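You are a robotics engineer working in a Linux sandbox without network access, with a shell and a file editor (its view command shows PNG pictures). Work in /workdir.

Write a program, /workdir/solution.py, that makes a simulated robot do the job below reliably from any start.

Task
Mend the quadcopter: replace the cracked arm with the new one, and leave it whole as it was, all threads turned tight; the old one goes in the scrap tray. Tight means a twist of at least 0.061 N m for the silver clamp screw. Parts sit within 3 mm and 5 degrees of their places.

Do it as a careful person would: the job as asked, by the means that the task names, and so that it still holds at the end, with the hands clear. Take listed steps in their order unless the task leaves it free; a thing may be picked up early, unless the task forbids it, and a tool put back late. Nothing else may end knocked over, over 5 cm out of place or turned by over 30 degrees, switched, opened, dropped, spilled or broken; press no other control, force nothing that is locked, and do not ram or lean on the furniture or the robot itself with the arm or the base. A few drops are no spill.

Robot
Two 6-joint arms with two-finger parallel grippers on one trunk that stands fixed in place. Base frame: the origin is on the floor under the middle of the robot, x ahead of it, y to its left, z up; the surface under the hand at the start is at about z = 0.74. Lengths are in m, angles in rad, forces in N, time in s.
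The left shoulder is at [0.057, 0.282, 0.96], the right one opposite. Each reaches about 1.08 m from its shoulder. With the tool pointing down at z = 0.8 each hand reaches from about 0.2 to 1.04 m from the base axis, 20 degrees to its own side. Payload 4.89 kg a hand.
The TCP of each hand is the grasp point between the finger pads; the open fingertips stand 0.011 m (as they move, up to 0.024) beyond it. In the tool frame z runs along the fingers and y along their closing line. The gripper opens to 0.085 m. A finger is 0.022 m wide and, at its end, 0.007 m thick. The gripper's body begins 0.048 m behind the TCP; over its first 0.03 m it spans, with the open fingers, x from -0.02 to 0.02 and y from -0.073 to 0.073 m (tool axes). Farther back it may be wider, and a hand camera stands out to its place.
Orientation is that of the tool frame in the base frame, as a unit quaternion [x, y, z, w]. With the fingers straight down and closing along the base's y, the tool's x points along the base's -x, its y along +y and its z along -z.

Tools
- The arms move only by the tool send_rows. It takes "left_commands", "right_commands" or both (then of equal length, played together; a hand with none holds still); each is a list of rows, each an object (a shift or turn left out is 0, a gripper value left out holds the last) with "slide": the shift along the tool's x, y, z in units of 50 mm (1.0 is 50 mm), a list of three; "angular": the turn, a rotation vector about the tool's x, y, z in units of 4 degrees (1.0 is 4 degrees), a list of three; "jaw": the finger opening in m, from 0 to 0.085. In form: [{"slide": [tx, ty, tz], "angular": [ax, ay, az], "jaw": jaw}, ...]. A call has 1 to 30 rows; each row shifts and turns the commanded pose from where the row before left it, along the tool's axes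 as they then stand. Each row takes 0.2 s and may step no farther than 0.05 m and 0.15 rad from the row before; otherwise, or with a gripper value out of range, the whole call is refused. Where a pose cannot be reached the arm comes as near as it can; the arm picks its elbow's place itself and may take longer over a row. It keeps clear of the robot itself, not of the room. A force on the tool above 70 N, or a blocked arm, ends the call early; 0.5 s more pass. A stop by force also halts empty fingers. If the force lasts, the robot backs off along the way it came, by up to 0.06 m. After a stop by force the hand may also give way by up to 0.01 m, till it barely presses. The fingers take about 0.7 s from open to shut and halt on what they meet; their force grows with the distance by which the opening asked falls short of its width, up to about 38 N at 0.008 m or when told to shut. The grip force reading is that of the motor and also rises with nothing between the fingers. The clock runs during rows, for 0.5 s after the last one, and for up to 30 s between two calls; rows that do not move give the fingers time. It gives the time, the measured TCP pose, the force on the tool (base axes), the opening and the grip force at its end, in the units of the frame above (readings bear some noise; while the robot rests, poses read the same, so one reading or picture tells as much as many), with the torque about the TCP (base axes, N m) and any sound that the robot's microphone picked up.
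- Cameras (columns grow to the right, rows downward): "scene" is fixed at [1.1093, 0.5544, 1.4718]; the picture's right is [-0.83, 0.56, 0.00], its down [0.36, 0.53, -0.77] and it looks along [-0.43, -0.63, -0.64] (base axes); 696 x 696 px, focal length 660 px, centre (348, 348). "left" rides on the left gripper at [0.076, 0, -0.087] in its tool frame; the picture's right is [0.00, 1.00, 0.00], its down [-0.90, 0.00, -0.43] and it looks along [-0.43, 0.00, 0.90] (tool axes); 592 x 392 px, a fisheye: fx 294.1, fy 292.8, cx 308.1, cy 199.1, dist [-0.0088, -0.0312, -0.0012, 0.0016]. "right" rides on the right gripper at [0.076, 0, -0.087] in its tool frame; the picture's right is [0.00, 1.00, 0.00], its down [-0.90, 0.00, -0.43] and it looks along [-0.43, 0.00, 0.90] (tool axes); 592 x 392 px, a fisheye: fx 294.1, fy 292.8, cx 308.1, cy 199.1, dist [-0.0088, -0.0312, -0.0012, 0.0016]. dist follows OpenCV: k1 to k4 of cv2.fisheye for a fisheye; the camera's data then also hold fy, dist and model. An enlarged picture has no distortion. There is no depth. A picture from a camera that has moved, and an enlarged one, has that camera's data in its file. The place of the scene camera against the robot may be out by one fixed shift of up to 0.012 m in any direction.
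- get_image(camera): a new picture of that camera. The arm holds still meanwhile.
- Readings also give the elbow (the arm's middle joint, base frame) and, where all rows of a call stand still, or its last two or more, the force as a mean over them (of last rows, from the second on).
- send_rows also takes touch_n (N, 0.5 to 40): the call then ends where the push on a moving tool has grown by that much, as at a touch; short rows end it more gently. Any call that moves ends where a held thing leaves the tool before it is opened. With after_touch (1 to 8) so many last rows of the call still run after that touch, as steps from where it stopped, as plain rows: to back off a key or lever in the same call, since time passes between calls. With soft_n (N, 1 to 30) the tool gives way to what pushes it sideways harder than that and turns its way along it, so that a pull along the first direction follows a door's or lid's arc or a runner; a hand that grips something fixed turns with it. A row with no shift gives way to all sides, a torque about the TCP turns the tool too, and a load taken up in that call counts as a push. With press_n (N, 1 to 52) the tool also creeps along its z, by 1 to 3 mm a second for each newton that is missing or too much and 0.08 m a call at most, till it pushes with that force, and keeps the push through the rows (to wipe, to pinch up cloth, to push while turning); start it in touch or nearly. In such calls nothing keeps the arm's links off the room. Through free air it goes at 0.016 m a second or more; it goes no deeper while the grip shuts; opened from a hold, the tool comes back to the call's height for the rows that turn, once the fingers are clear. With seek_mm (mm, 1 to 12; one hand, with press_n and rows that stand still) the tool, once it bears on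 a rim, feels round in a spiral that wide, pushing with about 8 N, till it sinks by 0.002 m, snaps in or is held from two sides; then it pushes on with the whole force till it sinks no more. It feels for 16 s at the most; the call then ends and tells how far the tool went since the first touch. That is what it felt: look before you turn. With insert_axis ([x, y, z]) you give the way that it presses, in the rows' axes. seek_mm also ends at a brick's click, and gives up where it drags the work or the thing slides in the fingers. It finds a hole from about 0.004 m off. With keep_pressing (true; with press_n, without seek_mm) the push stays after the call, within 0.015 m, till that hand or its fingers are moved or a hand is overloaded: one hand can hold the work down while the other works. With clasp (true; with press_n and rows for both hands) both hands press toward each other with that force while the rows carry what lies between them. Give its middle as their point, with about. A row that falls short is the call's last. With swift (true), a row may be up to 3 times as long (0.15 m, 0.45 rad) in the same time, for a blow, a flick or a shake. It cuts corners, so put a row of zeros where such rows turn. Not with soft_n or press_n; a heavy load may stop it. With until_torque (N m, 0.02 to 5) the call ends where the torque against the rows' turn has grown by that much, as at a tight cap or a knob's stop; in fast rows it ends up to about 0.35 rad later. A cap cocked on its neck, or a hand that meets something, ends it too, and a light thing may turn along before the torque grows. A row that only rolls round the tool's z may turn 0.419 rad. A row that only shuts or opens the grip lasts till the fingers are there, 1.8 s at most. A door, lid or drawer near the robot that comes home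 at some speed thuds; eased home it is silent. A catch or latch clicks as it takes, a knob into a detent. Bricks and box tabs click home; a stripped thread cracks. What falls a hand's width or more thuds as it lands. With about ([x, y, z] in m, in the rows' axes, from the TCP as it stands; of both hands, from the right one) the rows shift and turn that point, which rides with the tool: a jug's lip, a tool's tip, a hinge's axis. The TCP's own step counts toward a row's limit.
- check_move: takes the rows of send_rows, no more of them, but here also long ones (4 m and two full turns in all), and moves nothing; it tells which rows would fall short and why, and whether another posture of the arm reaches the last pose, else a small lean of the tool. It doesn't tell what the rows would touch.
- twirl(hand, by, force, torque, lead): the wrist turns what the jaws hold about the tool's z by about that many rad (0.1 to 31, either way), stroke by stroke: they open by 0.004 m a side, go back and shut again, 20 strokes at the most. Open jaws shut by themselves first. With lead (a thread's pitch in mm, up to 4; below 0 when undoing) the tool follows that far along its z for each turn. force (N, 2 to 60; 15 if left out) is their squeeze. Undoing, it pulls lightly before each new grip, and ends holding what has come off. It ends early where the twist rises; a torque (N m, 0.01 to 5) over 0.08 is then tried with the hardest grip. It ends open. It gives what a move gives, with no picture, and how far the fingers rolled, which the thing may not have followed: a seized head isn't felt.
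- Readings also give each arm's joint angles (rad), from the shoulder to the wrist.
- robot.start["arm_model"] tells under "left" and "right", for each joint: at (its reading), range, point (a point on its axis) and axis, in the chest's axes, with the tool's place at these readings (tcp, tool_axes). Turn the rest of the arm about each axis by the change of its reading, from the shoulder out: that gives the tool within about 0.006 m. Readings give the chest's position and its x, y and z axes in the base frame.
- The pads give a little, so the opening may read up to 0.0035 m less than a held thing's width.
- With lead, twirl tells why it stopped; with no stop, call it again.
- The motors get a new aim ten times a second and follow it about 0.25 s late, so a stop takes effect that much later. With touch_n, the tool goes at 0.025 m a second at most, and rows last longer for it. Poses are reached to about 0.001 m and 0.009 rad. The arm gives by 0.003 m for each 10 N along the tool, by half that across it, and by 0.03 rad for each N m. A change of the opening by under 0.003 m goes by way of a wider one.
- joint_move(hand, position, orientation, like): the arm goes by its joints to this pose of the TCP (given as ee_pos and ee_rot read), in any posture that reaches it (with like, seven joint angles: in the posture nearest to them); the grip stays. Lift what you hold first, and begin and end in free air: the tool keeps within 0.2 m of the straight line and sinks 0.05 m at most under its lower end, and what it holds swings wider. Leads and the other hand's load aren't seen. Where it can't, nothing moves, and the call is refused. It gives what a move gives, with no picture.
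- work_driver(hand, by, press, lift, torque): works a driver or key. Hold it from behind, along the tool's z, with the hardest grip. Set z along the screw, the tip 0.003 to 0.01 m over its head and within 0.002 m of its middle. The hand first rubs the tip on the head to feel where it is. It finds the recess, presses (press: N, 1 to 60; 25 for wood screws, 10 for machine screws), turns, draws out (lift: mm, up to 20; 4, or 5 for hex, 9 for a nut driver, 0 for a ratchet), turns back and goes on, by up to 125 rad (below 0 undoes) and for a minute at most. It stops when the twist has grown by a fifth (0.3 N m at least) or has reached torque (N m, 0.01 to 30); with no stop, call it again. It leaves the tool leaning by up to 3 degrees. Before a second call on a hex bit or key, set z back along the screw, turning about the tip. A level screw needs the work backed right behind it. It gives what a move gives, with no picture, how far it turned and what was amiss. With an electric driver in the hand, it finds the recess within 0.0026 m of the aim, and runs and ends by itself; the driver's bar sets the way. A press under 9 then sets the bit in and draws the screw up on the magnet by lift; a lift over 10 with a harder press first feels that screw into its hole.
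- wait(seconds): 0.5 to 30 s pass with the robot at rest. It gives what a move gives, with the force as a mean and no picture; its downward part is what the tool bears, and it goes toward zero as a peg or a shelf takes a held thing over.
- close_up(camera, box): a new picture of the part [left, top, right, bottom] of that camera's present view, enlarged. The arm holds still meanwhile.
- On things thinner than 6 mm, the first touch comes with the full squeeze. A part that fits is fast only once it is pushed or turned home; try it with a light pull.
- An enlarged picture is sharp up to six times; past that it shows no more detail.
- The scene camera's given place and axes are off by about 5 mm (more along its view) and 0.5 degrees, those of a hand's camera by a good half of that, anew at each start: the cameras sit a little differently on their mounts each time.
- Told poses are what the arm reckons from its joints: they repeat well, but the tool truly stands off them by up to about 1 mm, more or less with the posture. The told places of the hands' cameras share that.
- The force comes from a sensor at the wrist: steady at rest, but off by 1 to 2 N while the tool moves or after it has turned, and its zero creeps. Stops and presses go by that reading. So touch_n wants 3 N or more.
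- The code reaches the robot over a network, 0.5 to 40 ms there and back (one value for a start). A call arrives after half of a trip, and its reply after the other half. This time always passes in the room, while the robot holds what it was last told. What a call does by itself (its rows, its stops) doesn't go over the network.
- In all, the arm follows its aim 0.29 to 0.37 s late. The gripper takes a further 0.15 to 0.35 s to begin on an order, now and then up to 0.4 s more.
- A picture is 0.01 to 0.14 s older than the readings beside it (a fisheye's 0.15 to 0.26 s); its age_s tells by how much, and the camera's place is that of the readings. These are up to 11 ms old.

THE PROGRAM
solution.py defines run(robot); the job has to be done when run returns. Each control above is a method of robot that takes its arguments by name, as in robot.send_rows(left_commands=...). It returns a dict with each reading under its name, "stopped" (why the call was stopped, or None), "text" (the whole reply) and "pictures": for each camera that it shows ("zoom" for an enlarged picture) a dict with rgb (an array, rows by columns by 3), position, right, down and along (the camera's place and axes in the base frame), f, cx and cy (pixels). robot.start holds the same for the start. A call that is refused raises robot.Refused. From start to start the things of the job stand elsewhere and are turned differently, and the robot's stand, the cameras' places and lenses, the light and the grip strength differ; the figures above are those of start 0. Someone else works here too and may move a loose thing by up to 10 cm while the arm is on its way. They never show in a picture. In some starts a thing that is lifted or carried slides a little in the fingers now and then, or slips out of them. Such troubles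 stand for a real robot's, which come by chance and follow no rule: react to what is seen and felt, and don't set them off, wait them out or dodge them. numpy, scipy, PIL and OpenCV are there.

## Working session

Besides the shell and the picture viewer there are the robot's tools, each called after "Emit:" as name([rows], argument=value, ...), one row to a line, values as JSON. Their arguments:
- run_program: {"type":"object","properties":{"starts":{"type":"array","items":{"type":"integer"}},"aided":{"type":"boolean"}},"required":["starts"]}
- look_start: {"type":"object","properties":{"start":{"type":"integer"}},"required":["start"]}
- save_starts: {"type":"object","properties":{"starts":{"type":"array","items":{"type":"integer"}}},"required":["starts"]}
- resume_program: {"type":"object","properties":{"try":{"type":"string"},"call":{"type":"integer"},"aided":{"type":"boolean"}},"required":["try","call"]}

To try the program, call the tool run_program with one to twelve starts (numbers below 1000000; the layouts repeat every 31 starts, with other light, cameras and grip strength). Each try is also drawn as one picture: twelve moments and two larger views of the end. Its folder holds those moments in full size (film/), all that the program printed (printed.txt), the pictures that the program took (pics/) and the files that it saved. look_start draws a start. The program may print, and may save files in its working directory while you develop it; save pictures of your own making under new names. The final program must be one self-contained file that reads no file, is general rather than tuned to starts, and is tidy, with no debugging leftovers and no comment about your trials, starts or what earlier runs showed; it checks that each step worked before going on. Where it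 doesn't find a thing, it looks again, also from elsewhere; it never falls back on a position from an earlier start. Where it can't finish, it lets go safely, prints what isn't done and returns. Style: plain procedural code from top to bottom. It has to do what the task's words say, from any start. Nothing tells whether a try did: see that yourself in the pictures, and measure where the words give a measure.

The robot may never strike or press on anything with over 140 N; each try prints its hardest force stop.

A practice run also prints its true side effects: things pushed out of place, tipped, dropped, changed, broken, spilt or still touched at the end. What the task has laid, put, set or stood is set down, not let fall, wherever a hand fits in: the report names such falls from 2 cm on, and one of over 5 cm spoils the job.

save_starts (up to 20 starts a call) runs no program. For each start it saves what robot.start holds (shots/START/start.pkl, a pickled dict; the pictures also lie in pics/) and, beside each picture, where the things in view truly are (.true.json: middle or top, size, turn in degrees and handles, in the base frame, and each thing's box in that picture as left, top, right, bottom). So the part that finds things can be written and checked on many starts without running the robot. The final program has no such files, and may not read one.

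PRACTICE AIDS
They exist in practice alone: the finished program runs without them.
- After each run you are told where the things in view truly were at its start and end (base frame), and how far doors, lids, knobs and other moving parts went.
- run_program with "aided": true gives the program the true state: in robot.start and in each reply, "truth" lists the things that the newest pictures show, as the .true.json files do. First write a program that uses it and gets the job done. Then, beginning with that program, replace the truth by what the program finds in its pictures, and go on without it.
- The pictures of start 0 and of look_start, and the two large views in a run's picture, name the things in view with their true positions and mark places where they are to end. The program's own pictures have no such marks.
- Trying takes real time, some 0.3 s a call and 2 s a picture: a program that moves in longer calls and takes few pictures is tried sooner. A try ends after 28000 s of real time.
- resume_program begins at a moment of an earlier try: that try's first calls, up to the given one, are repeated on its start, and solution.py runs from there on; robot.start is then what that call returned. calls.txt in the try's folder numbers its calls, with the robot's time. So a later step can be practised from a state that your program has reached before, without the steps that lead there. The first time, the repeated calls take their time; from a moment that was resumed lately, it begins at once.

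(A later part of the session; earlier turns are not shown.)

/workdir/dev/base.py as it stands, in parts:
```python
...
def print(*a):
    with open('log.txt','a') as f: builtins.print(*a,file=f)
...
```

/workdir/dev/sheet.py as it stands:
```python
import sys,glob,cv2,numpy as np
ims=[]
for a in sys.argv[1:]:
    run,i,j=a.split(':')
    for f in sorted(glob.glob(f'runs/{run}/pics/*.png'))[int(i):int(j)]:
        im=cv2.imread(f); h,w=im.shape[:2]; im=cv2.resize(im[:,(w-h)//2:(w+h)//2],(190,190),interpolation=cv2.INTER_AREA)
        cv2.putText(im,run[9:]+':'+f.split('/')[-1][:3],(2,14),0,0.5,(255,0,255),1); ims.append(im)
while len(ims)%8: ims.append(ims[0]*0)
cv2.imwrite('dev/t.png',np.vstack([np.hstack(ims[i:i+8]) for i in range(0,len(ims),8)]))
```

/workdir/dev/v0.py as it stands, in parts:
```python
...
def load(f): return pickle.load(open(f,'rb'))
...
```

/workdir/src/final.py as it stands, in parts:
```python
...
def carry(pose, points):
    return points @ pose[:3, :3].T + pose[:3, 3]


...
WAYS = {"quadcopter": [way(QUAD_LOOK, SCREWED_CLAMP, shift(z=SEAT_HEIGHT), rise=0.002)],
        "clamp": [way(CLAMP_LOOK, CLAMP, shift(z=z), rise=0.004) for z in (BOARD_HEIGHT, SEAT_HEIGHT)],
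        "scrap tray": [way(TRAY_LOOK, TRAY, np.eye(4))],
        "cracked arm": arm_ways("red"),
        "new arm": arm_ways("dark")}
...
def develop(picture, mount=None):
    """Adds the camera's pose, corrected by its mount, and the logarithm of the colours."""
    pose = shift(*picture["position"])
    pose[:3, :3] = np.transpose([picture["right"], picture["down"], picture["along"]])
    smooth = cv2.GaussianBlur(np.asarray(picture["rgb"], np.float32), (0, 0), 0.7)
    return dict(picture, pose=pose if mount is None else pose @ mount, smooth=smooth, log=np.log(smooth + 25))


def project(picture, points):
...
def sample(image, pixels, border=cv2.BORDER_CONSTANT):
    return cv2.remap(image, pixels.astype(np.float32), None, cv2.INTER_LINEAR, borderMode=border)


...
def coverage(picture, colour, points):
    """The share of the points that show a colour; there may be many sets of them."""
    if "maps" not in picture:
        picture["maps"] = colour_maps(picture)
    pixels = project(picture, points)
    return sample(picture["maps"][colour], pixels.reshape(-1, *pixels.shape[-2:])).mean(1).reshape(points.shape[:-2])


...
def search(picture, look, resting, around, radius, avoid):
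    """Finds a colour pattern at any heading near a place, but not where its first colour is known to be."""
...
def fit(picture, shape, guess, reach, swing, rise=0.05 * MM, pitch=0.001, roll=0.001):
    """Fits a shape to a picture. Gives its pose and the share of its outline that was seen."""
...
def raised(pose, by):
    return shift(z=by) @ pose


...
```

View /workdir/dev/t.png

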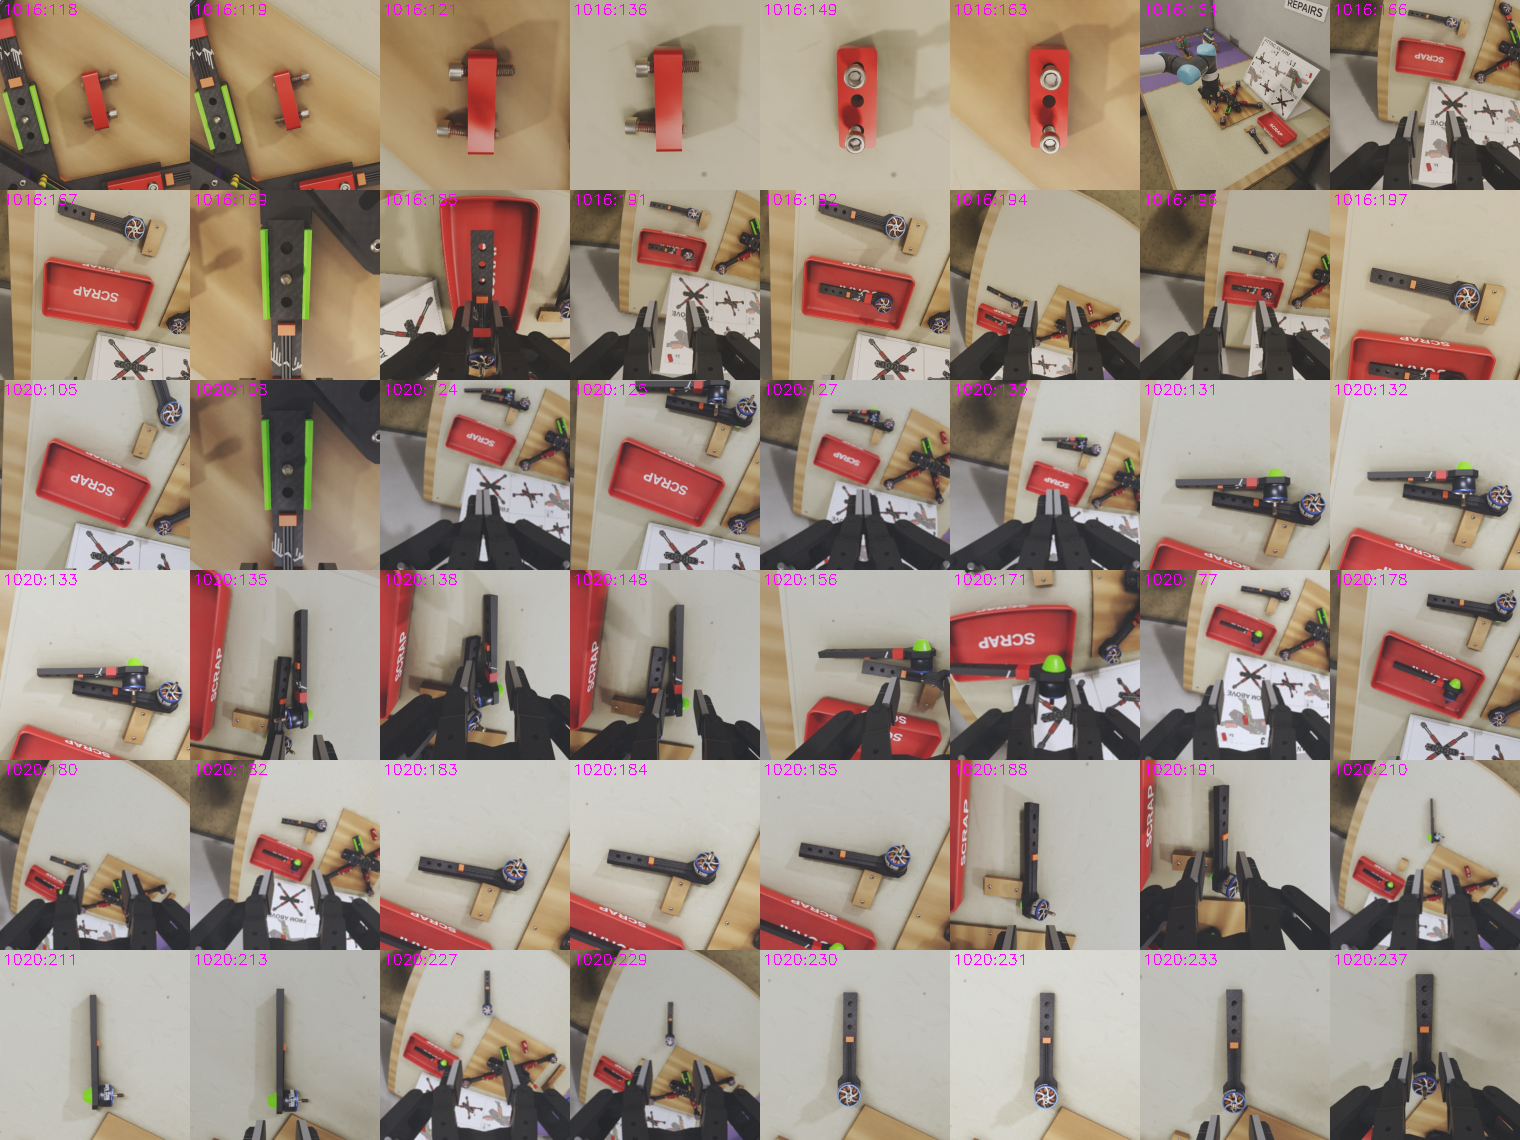

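Emit:
run_program(starts=[1024,1025,1026,1027,1028,1029,1030,1031,1032,1033,1034,1035])

```text
start 1024: the program ran to its end; ended at 622 s after 309 calls; force stops 0; side effects: none; picture: runs/029_start1024/film.png
truly, at the start (base frame, m): new arm middle [0.668, -0.058, 0.761], turned 40.0 degrees; red arm clamp middle [0.859, 0.09, 0.769], turned 180.0 degrees; silver clamp screw middle [0.872, 0.09, 0.766], turned -135.0 degrees; silver clamp screw middle [0.846, 0.09, 0.766], turned -135.0 degrees; cracked arm middle [0.818, 0.09, 0.772], turned 180.0 degrees; scrap tray top [0.805, -0.21, 0.744], turned 163.0 degrees
truly, at the end (base frame, m): new arm middle [0.819, 0.091, 0.772], turned 179.0 degrees; red arm clamp middle [0.859, 0.09, 0.769], turned 179.0 degrees; silver clamp screw middle [0.872, 0.09, 0.766], turned 9.0 degrees; silver clamp screw middle [0.846, 0.091, 0.766], turned 2.0 degrees; cracked arm middle [0.794, -0.296, 0.755], turned -20.0 degrees; scrap tray top [0.801, -0.28, 0.744], turned 166.0 degrees; long-range quadcopter middle [0.928, 0.089, 0.778], turned -136.0 degrees; yellow hex driver middle [1.081, 0.227, 0.815], turned -135.0 degrees; leaflet middle [1.142, -0.074, 0.873], turned -135.0 degrees; scrap tray middle [0.801, -0.28, 0.755], turned 166.0 degrees
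The new arm is fitted, both screws are tight and the cracked arm lies in the tray.

start 1025: the program ran to its end; ended at 459 s after 217 calls; force stops 0; side effects: none; picture: runs/029_start1025/film.png
truly, at the start (base frame, m): new arm middle [0.732, -0.047, 0.766], turned -134.0 degrees; red arm clamp middle [0.859, 0.09, 0.769], turned -180.0 degrees; silver clamp screw middle [0.872, 0.09, 0.766], turned -135.0 degrees; silver clamp screw middle [0.846, 0.09, 0.766], turned -135.0 degrees; cracked arm middle [0.818, 0.09, 0.772], turned -180.0 degrees; scrap tray top [0.762, -0.162, 0.744], turned -136.0 degrees; scrap tray middle [0.762, -0.162, 0.755], turned -136.0 degrees; long-range quadcopter middle [0.928, 0.09, 0.778], turned -135.0 degrees
truly, at the end (base frame, m): new arm middle [0.819, 0.092, 0.772], turned 179.0 degrees; red arm clamp middle [0.86, 0.091, 0.769], turned 179.0 degrees; silver clamp screw middle [0.873, 0.091, 0.766], turned 18.0 degrees; silver clamp screw middle [0.847, 0.091, 0.766], turned 14.0 degrees; cracked arm middle [0.759, -0.163, 0.765], turned 44.0 degrees; scrap tray top [0.762, -0.162, 0.744], turned -136.0 degrees; long-range quadcopter middle [0.929, 0.09, 0.778], turned -136.0 degrees; yellow hex driver middle [1.08, 0.228, 0.815], turned -135.0 degrees; scrap tray middle [0.762, -0.162, 0.755], turned -136.0 degrees; leaflet middle [1.071, -0.132, 0.873], turned -135.0 degrees
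The new arm is fitted, both screws are tight and the cracked arm lies in the tray.

start 1026: the program ran to its end; ended at 538 s after 270 calls; force stops 0; side effects: none; picture: runs/029_start1026/film.png
truly, at the start (base frame, m): new arm middle [0.603, -0.125, 0.761], turned 72.0 degrees; red arm clamp middle [0.859, 0.019, 0.769], turned 180.0 degrees; silver clamp screw middle [0.872, 0.019, 0.766], turned -135.0 degrees; silver clamp screw middle [0.846, 0.019, 0.766], turned -135.0 degrees; cracked arm middle [0.818, 0.019, 0.772], turned 180.0 degrees; scrap tray top [0.796, -0.206, 0.744], turned -130.0 degrees; scrap tray middle [0.796, -0.206, 0.755], turned -130.0 degrees
truly, at the end (base frame, m): new arm middle [0.819, 0.018, 0.772], turned -179.0 degrees; red arm clamp middle [0.86, 0.019, 0.769], turned -179.0 degrees; silver clamp screw middle [0.873, 0.019, 0.766], turned -2.0 degrees; silver clamp screw middle [0.847, 0.019, 0.766], turned -12.0 degrees; cracked arm middle [0.795, -0.208, 0.765], turned 52.0 degrees; scrap tray top [0.796, -0.206, 0.744], turned -130.0 degrees; long-range quadcopter middle [0.929, 0.019, 0.778], turned -135.0 degrees; yellow hex driver middle [1.08, 0.157, 0.815], turned -135.0 degrees; scrap tray middle [0.796, -0.206, 0.755], turned -130.0 degrees; leaflet middle [1.083, -0.185, 0.873], turned -135.0 degrees
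The new arm is fitted, both screws are tight and the cracked arm lies in the tray.

start 1027: the program ran to its end; ended at 465 s after 216 calls; force stops 0; side effects: none; picture: runs/029_start1027/film.png
truly, at the start (base frame, m): new arm middle [0.684, -0.041, 0.761], turned 3.0 degrees; red arm clamp middle [0.859, 0.09, 0.769], turned 180.0 degrees; silver clamp screw middle [0.872, 0.09, 0.766], turned -135.0 degrees; silver clamp screw middle [0.846, 0.09, 0.766], turned -135.0 degrees; cracked arm middle [0.818, 0.09, 0.772], turned 180.0 degrees; scrap tray top [0.776, -0.145, 0.744], turned -139.0 degrees; scrap tray middle [0.776, -0.145, 0.755], turned -139.0 degrees
truly, at the end (base frame, m): new arm middle [0.819, 0.091, 0.772], turned 180.0 degrees; red arm clamp middle [0.859, 0.091, 0.769], turned 180.0 degrees; silver clamp screw middle [0.873, 0.09, 0.766], turned 5.0 degrees; silver clamp screw middle [0.847, 0.091, 0.766], turned -1.0 degrees; cracked arm middle [0.773, -0.146, 0.765], turned 41.0 degrees; scrap tray top [0.776, -0.145, 0.744], turned -139.0 degrees; long-range quadcopter middle [0.929, 0.09, 0.778], turned -136.0 degrees; yellow hex driver middle [1.081, 0.227, 0.815], turned -135.0 degrees; scrap tray middle [0.776, -0.145, 0.755], turned -139.0 degrees; leaflet middle [1.097, -0.134, 0.873], turned -133.0 degrees
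The new arm is fitted, both screws are tight and the cracked arm lies in the tray.

start 1028: the program ran to its end; ended at 470 s after 216 calls; force stops 0; side effects: none; picture: runs/029_start1028/film.png
truly, at the start (base frame, m): new arm middle [0.638, -0.054, 0.761], turned -176.0 degrees; red arm clamp middle [0.859, 0.019, 0.769], turned 180.0 degrees; silver clamp screw middle [0.872, 0.019, 0.766], turned -135.0 degrees; silver clamp screw middle [0.846, 0.019, 0.766], turned -135.0 degrees; cracked arm middle [0.818, 0.019, 0.772], turned 180.0 degrees; scrap tray top [0.771, -0.216, 0.744], turned -151.0 degrees; scrap tray middle [0.771, -0.216, 0.755], turned -151.0 degrees
truly, at the end (base frame, m): new arm middle [0.818, 0.021, 0.772], turned 178.0 degrees; red arm clamp middle [0.86, 0.02, 0.769], turned 178.0 degrees; silver clamp screw middle [0.873, 0.02, 0.766], turned 20.0 degrees; silver clamp screw middle [0.847, 0.02, 0.766], turned 6.0 degrees; cracked arm middle [0.768, -0.217, 0.765], turned 29.0 degrees; scrap tray top [0.771, -0.216, 0.744], turned -151.0 degrees; long-range quadcopter middle [0.929, 0.019, 0.778], turned -136.0 degrees; yellow hex driver middle [1.08, 0.157, 0.815], turned -135.0 degrees; scrap tray middle [0.771, -0.216, 0.755], turned -151.0 degrees; leaflet middle [1.133, -0.148, 0.873], turned -131.0 degrees
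The new arm is fitted, both screws are tight and the cracked arm lies in the tray.

start 1029: the program ran to its end; ended at 572 s after 279 calls; force stops 0; side effects: none; picture: runs/029_start1029/film.png
truly, at the start (base frame, m): new arm middle [0.638, 0.006, 0.761], turned -51.0 degrees; red arm clamp middle [0.895, 0.125, 0.769], turned 180.0 degrees; silver clamp screw middle [0.908, 0.125, 0.766], turned -135.0 degrees; silver clamp screw middle [0.882, 0.125, 0.766], turned -135.0 degrees; cracked arm middle [0.854, 0.125, 0.772], turned 180.0 degrees; scrap tray top [0.777, -0.119, 0.744], turned -121.0 degrees; scrap tray middle [0.777, -0.119, 0.755], turned -121.0 degrees
truly, at the end (base frame, m): new arm middle [0.853, 0.124, 0.772], turned -180.0 degrees; red arm clamp middle [0.894, 0.124, 0.769], turned -180.0 degrees; silver clamp screw middle [0.908, 0.124, 0.766], turned 26.0 degrees; silver clamp screw middle [0.882, 0.124, 0.766], turned 16.0 degrees; cracked arm middle [0.774, -0.118, 0.765], turned 59.0 degrees; scrap tray top [0.777, -0.119, 0.744], turned -121.0 degrees; long-range quadcopter middle [0.964, 0.125, 0.778], turned -135.0 degrees; yellow hex driver middle [1.116, 0.263, 0.815], turned -135.0 degrees; scrap tray middle [0.777, -0.119, 0.755], turned -121.0 degrees; leaflet middle [1.148, -0.077, 0.873], turned -133.0 degrees
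The new arm is fitted, both screws are tight and the cracked arm lies in the tray.

start 1030: the program ran to its end; ended at 452 s after 205 calls; force stops 0; side effects: none; picture: runs/029_start1030/film.png
truly, at the start (base frame, m): new arm middle [0.623, -0.002, 0.761], turned -114.0 degrees; red arm clamp middle [0.824, 0.054, 0.769], turned 180.0 degrees; silver clamp screw middle [0.837, 0.054, 0.766], turned -135.0 degrees; silver clamp screw middle [0.811, 0.054, 0.766], turned -135.0 degrees; cracked arm middle [0.783, 0.054, 0.772], turned 180.0 degrees; scrap tray top [0.76, -0.175, 0.744], turned 26.0 degrees; scrap tray middle [0.76, -0.175, 0.755], turned 26.0 degrees
truly, at the end (base frame, m): new arm middle [0.783, 0.055, 0.772], turned 179.0 degrees; red arm clamp middle [0.824, 0.054, 0.769], turned 179.0 degrees; silver clamp screw middle [0.837, 0.054, 0.766], turned 0.0 degrees; silver clamp screw middle [0.811, 0.054, 0.766], turned -4.0 degrees; cracked arm middle [0.759, -0.176, 0.765], turned 26.0 degrees; scrap tray top [0.76, -0.175, 0.744], turned 26.0 degrees; long-range quadcopter middle [0.893, 0.054, 0.778], turned -135.0 degrees; yellow hex driver middle [1.045, 0.192, 0.815], turned -135.0 degrees; scrap tray middle [0.76, -0.175, 0.755], turned 26.0 degrees; leaflet middle [1.034, -0.191, 0.873], turned -137.0 degrees
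The new arm is fitted, both screws are tight and the cracked arm lies in the tray.

start 1031: the program ran to its end; ended at 477 s after 214 calls; force stops 0; side effects: none; picture: runs/029_start1031/film.png
truly, at the start (base frame, m): new arm middle [0.629, -0.016, 0.761], turned 120.0 degrees; red arm clamp middle [0.824, 0.054, 0.769], turned 180.0 degrees; silver clamp screw middle [0.837, 0.054, 0.766], turned -135.0 degrees; silver clamp screw middle [0.811, 0.054, 0.766], turned -135.0 degrees; cracked arm middle [0.783, 0.054, 0.772], turned 180.0 degrees; scrap tray top [0.793, -0.19, 0.744], turned -135.0 degrees; scrap tray middle [0.793, -0.19, 0.755], turned -135.0 degrees
truly, at the end (base frame, m): new arm middle [0.784, 0.056, 0.772], turned 179.0 degrees; red arm clamp middle [0.825, 0.055, 0.769], turned 179.0 degrees; silver clamp screw middle [0.837, 0.055, 0.766], turned 17.0 degrees; silver clamp screw middle [0.811, 0.056, 0.766], turned 13.0 degrees; cracked arm middle [0.79, -0.194, 0.765], turned 47.0 degrees; scrap tray top [0.793, -0.19, 0.744], turned -135.0 degrees; long-range quadcopter middle [0.893, 0.054, 0.778], turned -136.0 degrees; yellow hex driver middle [1.045, 0.192, 0.815], turned -135.0 degrees; scrap tray middle [0.793, -0.19, 0.755], turned -135.0 degrees; leaflet middle [1.036, -0.192, 0.873], turned -136.0 degrees
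The new arm is fitted, both screws are tight and the cracked arm lies in the tray.

start 1032: the program ran to its end; ended at 458 s after 212 calls; force stops 0; side effects: none; picture: runs/029_start1032/film.png
truly, at the start (base frame, m): new arm middle [0.635, -0.092, 0.761], turned 142.0 degrees; red arm clamp middle [0.644, 0.071, 0.769], turned -135.0 degrees; silver clamp screw middle [0.653, 0.081, 0.766], turned -90.0 degrees; silver clamp screw middle [0.635, 0.062, 0.766], turned -90.0 degrees; cracked arm middle [0.615, 0.042, 0.772], turned -135.0 degrees; scrap tray top [0.767, -0.132, 0.744], turned -89.0 degrees; yellow hex driver middle [0.703, 0.325, 0.815], turned -90.0 degrees; scrap tray middle [0.767, -0.132, 0.755], turned -89.0 degrees; long-range quadcopter middle [0.693, 0.12, 0.778], turned -90.0 degrees; white cell collar middle [0.673, 0.595, 0.744], turned -87.0 degrees; contact board middle [0.738, 0.595, 0.749], turned 88.0 degrees; leaflet middle [0.954, 0.12, 0.873], turned -88.0 degrees
truly, at the end (base frame, m): new arm middle [0.615, 0.044, 0.772], turned -136.0 degrees; red arm clamp middle [0.644, 0.073, 0.769], turned -136.0 degrees; silver clamp screw middle [0.653, 0.081, 0.766], turned 75.0 degrees; silver clamp screw middle [0.634, 0.063, 0.766], turned 66.0 degrees; cracked arm middle [0.766, -0.13, 0.765], turned -89.0 degrees; scrap tray top [0.767, -0.132, 0.744], turned -89.0 degrees; long-range quadcopter middle [0.693, 0.12, 0.778], turned -91.0 degrees; yellow hex driver middle [0.703, 0.325, 0.815], turned -90.0 degrees; scrap tray middle [0.767, -0.132, 0.755], turned -89.0 degrees; leaflet middle [0.954, 0.12, 0.873], turned -88.0 degrees
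The new arm is fitted, both screws are tight and the cracked arm lies in the tray.

start 1033: the program ran to its end; ended at 452 s after 220 calls; force stops 0; side effects: none; picture: runs/029_start1033/film.png
truly, at the start (base frame, m): new arm middle [0.65, -0.105, 0.766], turned 71.0 degrees; red arm clamp middle [0.644, 0.071, 0.769], turned -135.0 degrees; silver clamp screw middle [0.653, 0.08, 0.766], turned -90.0 degrees; silver clamp screw middle [0.635, 0.062, 0.766], turned -90.0 degrees; cracked arm middle [0.615, 0.042, 0.772], turned -135.0 degrees; scrap tray top [0.784, -0.132, 0.744], turned -93.0 degrees; yellow hex driver middle [0.703, 0.325, 0.815], turned -90.0 degrees; long-range quadcopter middle [0.693, 0.12, 0.778], turned -90.0 degrees; scrap tray middle [0.784, -0.132, 0.755], turned -93.0 degrees
truly, at the end (base frame, m): new arm middle [0.615, 0.043, 0.772], turned -136.0 degrees; red arm clamp middle [0.644, 0.071, 0.769], turned -136.0 degrees; silver clamp screw middle [0.653, 0.08, 0.766], turned 79.0 degrees; silver clamp screw middle [0.635, 0.062, 0.766], turned 79.0 degrees; cracked arm middle [0.785, -0.129, 0.765], turned -93.0 degrees; scrap tray top [0.784, -0.132, 0.744], turned -93.0 degrees; long-range quadcopter middle [0.693, 0.12, 0.778], turned -90.0 degrees; yellow hex driver middle [0.703, 0.325, 0.815], turned -90.0 degrees; scrap tray middle [0.784, -0.132, 0.755], turned -93.0 degrees; leaflet middle [0.963, 0.131, 0.873], turned -88.0 degrees
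The new arm is fitted, both screws are tight and the cracked arm lies in the tray.

start 1034: the program ran to its end; ended at 473 s after 218 calls; force stops 0; side effects: none; picture: runs/029_start1034/film.png
truly, at the start (base frame, m): new arm middle [0.514, -0.175, 0.761], turned -171.0 degrees; red arm clamp middle [0.594, 0.121, 0.769], turned -135.0 degrees; silver clamp screw middle [0.603, 0.13, 0.766], turned -90.0 degrees; silver clamp screw middle [0.585, 0.112, 0.766], turned -90.0 degrees; cracked arm middle [0.565, 0.092, 0.772], turned -135.0 degrees; scrap tray top [0.734, -0.09, 0.744], turned -90.0 degrees; yellow hex driver middle [0.653, 0.375, 0.815], turned -90.0 degrees; long-range quadcopter middle [0.643, 0.17, 0.778], turned -90.0 degrees; scrap tray middle [0.734, -0.09, 0.755], turned -90.0 degrees; leaflet middle [0.907, 0.174, 0.873], turned -88.0 degrees
truly, at the end (base frame, m): new arm middle [0.564, 0.094, 0.772], turned -136.0 degrees; red arm clamp middle [0.593, 0.122, 0.769], turned -136.0 degrees; silver clamp screw middle [0.603, 0.131, 0.766], turned 62.0 degrees; silver clamp screw middle [0.584, 0.113, 0.766], turned 68.0 degrees; cracked arm middle [0.734, -0.088, 0.765], turned -90.0 degrees; scrap tray top [0.734, -0.09, 0.744], turned -90.0 degrees; long-range quadcopter middle [0.643, 0.17, 0.778], turned -91.0 degrees; yellow hex driver middle [0.653, 0.375, 0.815], turned -90.0 degrees; scrap tray middle [0.734, -0.09, 0.755], turned -90.0 degrees; leaflet middle [0.907, 0.174, 0.873], turned -88.0 degrees
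The new arm is fitted, both screws are tight and the cracked arm lies in the tray.

start 1035: the program ran to its end; ended at 463 s after 216 calls; force stops 0; side effects: none; picture: runs/029_start1035/film.png
truly, at the start (base frame, m): new arm middle [0.657, -0.077, 0.766], turned -179.0 degrees; red arm clamp middle [0.824, 0.054, 0.769], turned 180.0 degrees; silver clamp screw middle [0.837, 0.054, 0.766], turned -135.0 degrees; silver clamp screw middle [0.811, 0.054, 0.766], turned -135.0 degrees; cracked arm middle [0.783, 0.054, 0.772], turned 180.0 degrees; scrap tray top [0.779, -0.189, 0.744], turned -143.0 degrees; long-range quadcopter middle [0.893, 0.054, 0.778], turned -135.0 degrees; scrap tray middle [0.779, -0.189, 0.755], turned -143.0 degrees; yellow hex driver middle [1.045, 0.192, 0.815], turned -135.0 degrees
truly, at the end (base frame, m): new arm middle [0.783, 0.056, 0.772], turned 179.0 degrees; red arm clamp middle [0.824, 0.055, 0.769], turned 179.0 degrees; silver clamp screw middle [0.837, 0.055, 0.766], turned 7.0 degrees; silver clamp screw middle [0.811, 0.055, 0.766], turned -19.0 degrees; cracked arm middle [0.777, -0.188, 0.765], turned 37.0 degrees; scrap tray top [0.779, -0.189, 0.744], turned -143.0 degrees; long-range quadcopter middle [0.893, 0.054, 0.778], turned -136.0 degrees; yellow hex driver middle [1.045, 0.192, 0.815], turned -135.0 degrees; scrap tray middle [0.779, -0.189, 0.755], turned -143.0 degrees; leaflet middle [1.079, -0.138, 0.873], turned -135.0 degrees
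The new arm is fitted, both screws are tight and the cracked arm lies in the tray.
```

```bash
cd /workdir; for r in runs/029_*; do echo -n "${r#*start}:$(ls $r/pics | grep -c png) "; done; python dev/sheet.py 029_start1024:15:47; cp dev/t.png dev/t1.png; python dev/sheet.py 029_start1026:24:40 029_start1029:25:41 026_start1008:22:38
```

```text
1024:65 1025:42 1026:78 1027:43 1028:42 1029:59 1030:41 1031:42 1032:43 1033:46 1034:44 1035:42 
```

View /workdir/dev/t1.png

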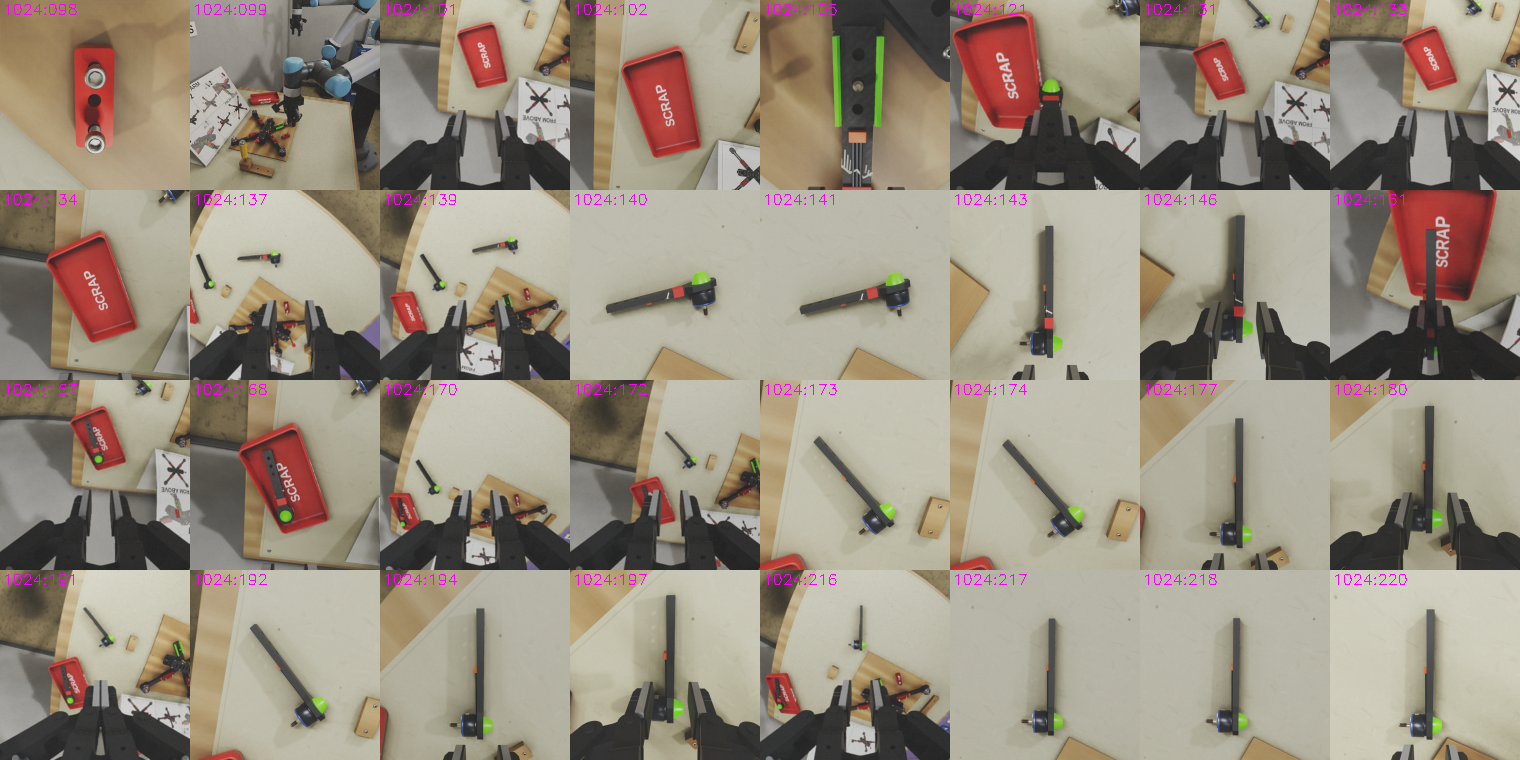

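View /workdir/dev/t.png

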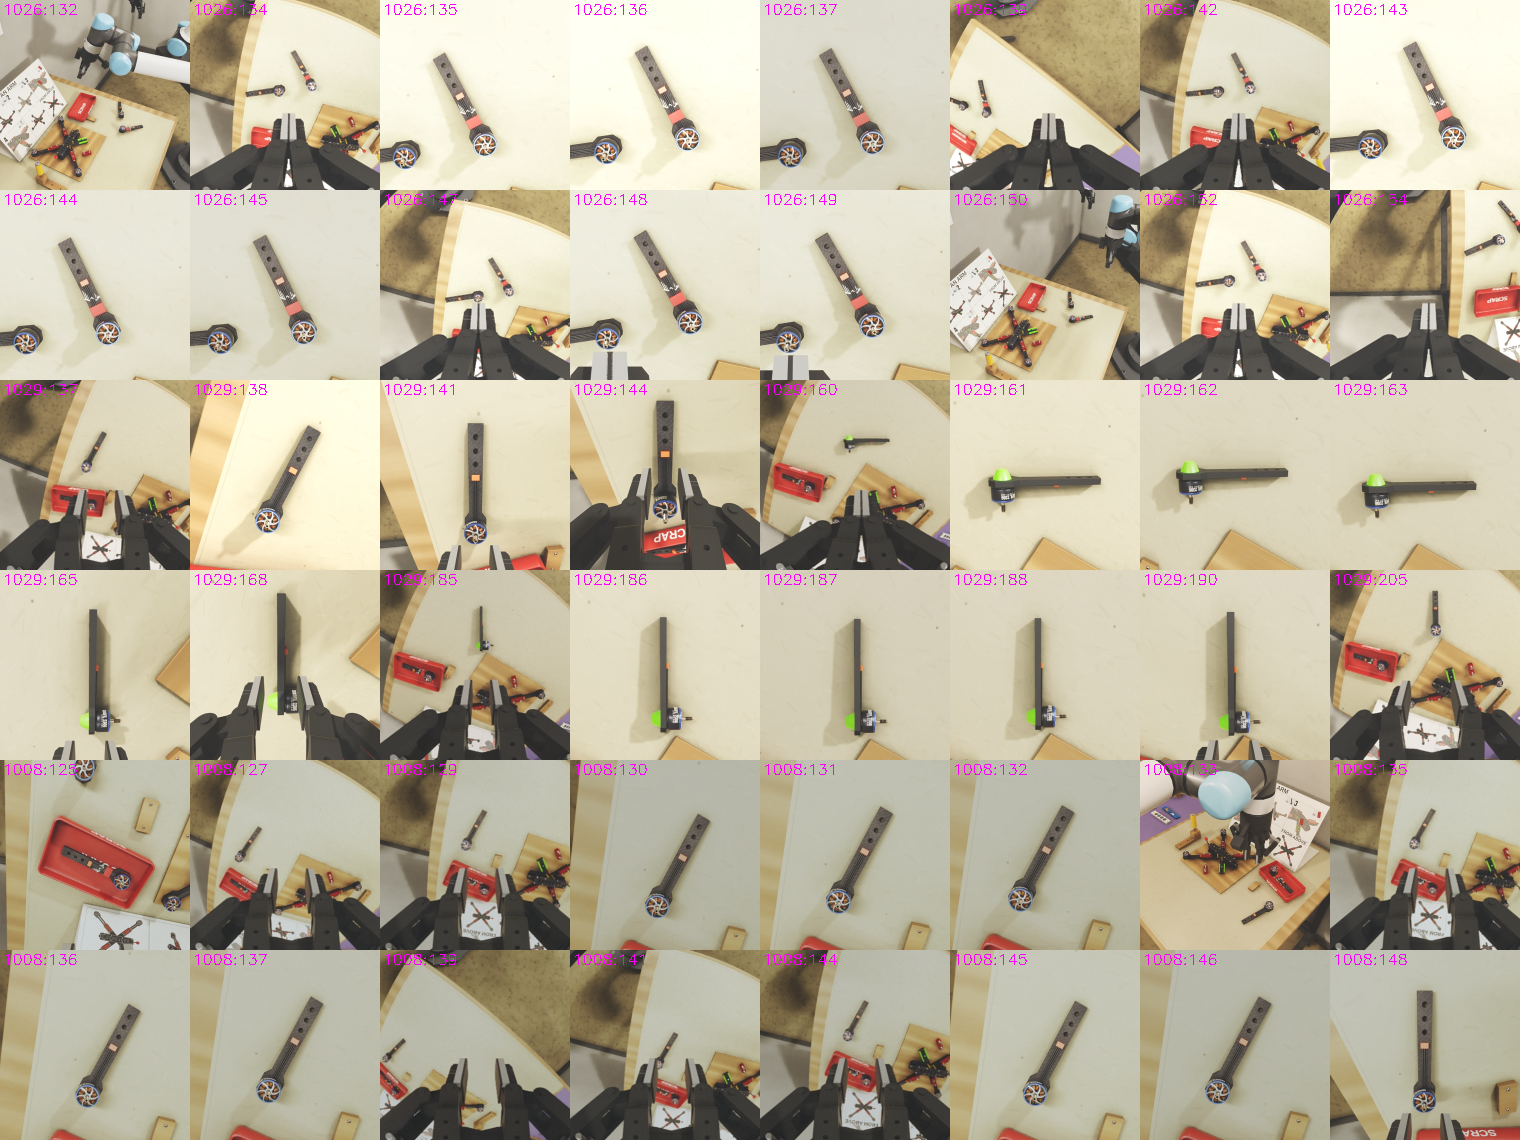

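```bash
cd /workdir; cat runs/029_start1026/pics/134_left.json | head -c 500; echo; cat > dev/q.py <<'E'
import sys,json; sys.path.insert(0,'dev')
from tp import *
def jp(run,name):
    p=json.load(open(f'runs/{run}/pics/{name}.json')); p['rgb']=cv2.imread(f'runs/{run}/pics/{name}.png')[:,:,::-1].copy(); return develop(p)
if __name__=='__main__':
  for run,n,z,thing in (('029_start1026','134_left','135_zoom','cracked arm'),('029_start1026','142_left','143_zoom','cracked arm'),('026_start1008','129_left','130_zoom','new arm'),('026_start1008','135_left','136_zoom','new arm')):
    p=jp(run,n); lie=WAYS[thing][0]; c=carry(p['pose'],np.array([0,0,0.43]))
    T=search(p,lie.look,raised(lie.resting,0.74),c,0.15,{})
    if T is None: print('none'); continue
    T2,s=fit(jp(run,z),lie.shape,T,0.012,0.15,**lie.play)
    for P in (T,T2): print(run,n,round(s,2),[(c,round(float(coverage(p,c,carry(P,pts))),2)) for c,s_,pts in lie.look])
    print('   light',np.percentile(p['smooth'][...,0],80).round(),[sample(p['smooth'],project(p,carry(T2,pts))[None])[0].mean(0).round().astype(int).tolist() for c,s_,pts in lie.look])
E
python dev/q.py; ls dev
```

```text
{"position": [0.4912, 0.0314, 1.1585], "right": [0.4855, 0.8742, -0.0043], "down": [0.7908, -0.4371, 0.4286], "along": [0.3727, -0.2115, -0.9035], "f": 294.1, "cx": 308.1, "cy": 199.1, "fy": 292.8, "dist": [-0.0088, -0.0312, -0.0012, 0.0016], "model": "fisheye", "age_s": 0.242}
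029_start1026 134_left 0.87 [('orange', 0.59), ('dark', 0.74), ('red', 1.0), ('dark', 0.7), ('dark', 0.62), ('dark', 0.0)]
029_start1026 134_left 0.87 [('orange', 0.54), ('dark', 0.71), ('red', 1.0), ('dark', 0.72), ('dark', 0.64), ('dark', 0.0)]
   light 236.0 [[235, 183, 137], [124, 114, 109], [244, 123, 108], [135, 121, 111], [144, 134, 124], [225, 219, 189]]
029_start1026 142_left 0.86 [('orange', 0.64), ('dark', 0.72), ('red', 1.0), ('dark', 0.69), ('dark', 0.59), ('dark', 0.0)]
029_start1026 142_left 0.86 [('orange', 0.63), ('dark', 0.74), ('red', 1.0), ('dark', 0.69), ('dark', 0.64), ('dark', 0.0)]
   light 223.0 [[222, 170, 127], [118, 108, 103], [227, 117, 102], [128, 115, 105], [128, 117, 106], [212, 206, 177]]
026_start1008 129_left 0.93 [('orange', 0.38), ('dark', 0.79), ('dark', 1.0), ('dark', 0.63), ('dark', 0.99), ('dark', 0.0)]
026_start1008 129_left 0.93 [('orange', 0.32), ('dark', 0.76), ('dark', 1.0), ('dark', 0.79), ('dark', 0.99), ('dark', 0.0)]
   light 191.0 [[199, 162, 129], [96, 88, 81], [86, 79, 71], [105, 94, 84], [93, 83, 74], [179, 177, 152]]
026_start1008 135_left 0.93 [('orange', 0.45), ('dark', 0.75), ('dark', 1.0), ('dark', 0.63), ('dark', 0.98), ('dark', 0.0)]
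026_start1008 135_left 0.93 [('orange', 0.32), ('dark', 0.76), ('dark', 1.0), ('dark', 0.77), ('dark', 0.97), ('dark', 0.0)]
   light 202.0 [[209, 171, 137], [99, 90, 83], [90, 82, 74], [113, 101, 90], [100, 90, 80], [190, 188, 161]]
base.py
build.sh
coarse.pkl
drops.py
ed.py
ev.sh
exp1.py
exp2.py
exp3.py
exp4.py
exp5.py
exp6.py
exp7.py
exp8.py
exp9.py
fallback_017.py
final_026.py
hook.py
moved.py
ov0.png
ov1.png
ov2.png
ov3.png
ov4.png
ov5.png
overview.py
q.py
rep.py
sheet.py
show.py
t.png
t1.png
t2.png
t3.py
t4.py
t_cl.py
t_col.py
t_dim.py
t_drop.py
t_fit.py
t_fp.py
t_lay.py
t_lean.py
t_loc.py
t_loc2.py
t_map.py
t_or.py
t_rail.py
t_ref.py
t_scene.py
t_side.py
t_top.py
t_tr.py
t_way.py
tile.py
tp.py
tp2.py
tq.py
u.py
v0.py
```

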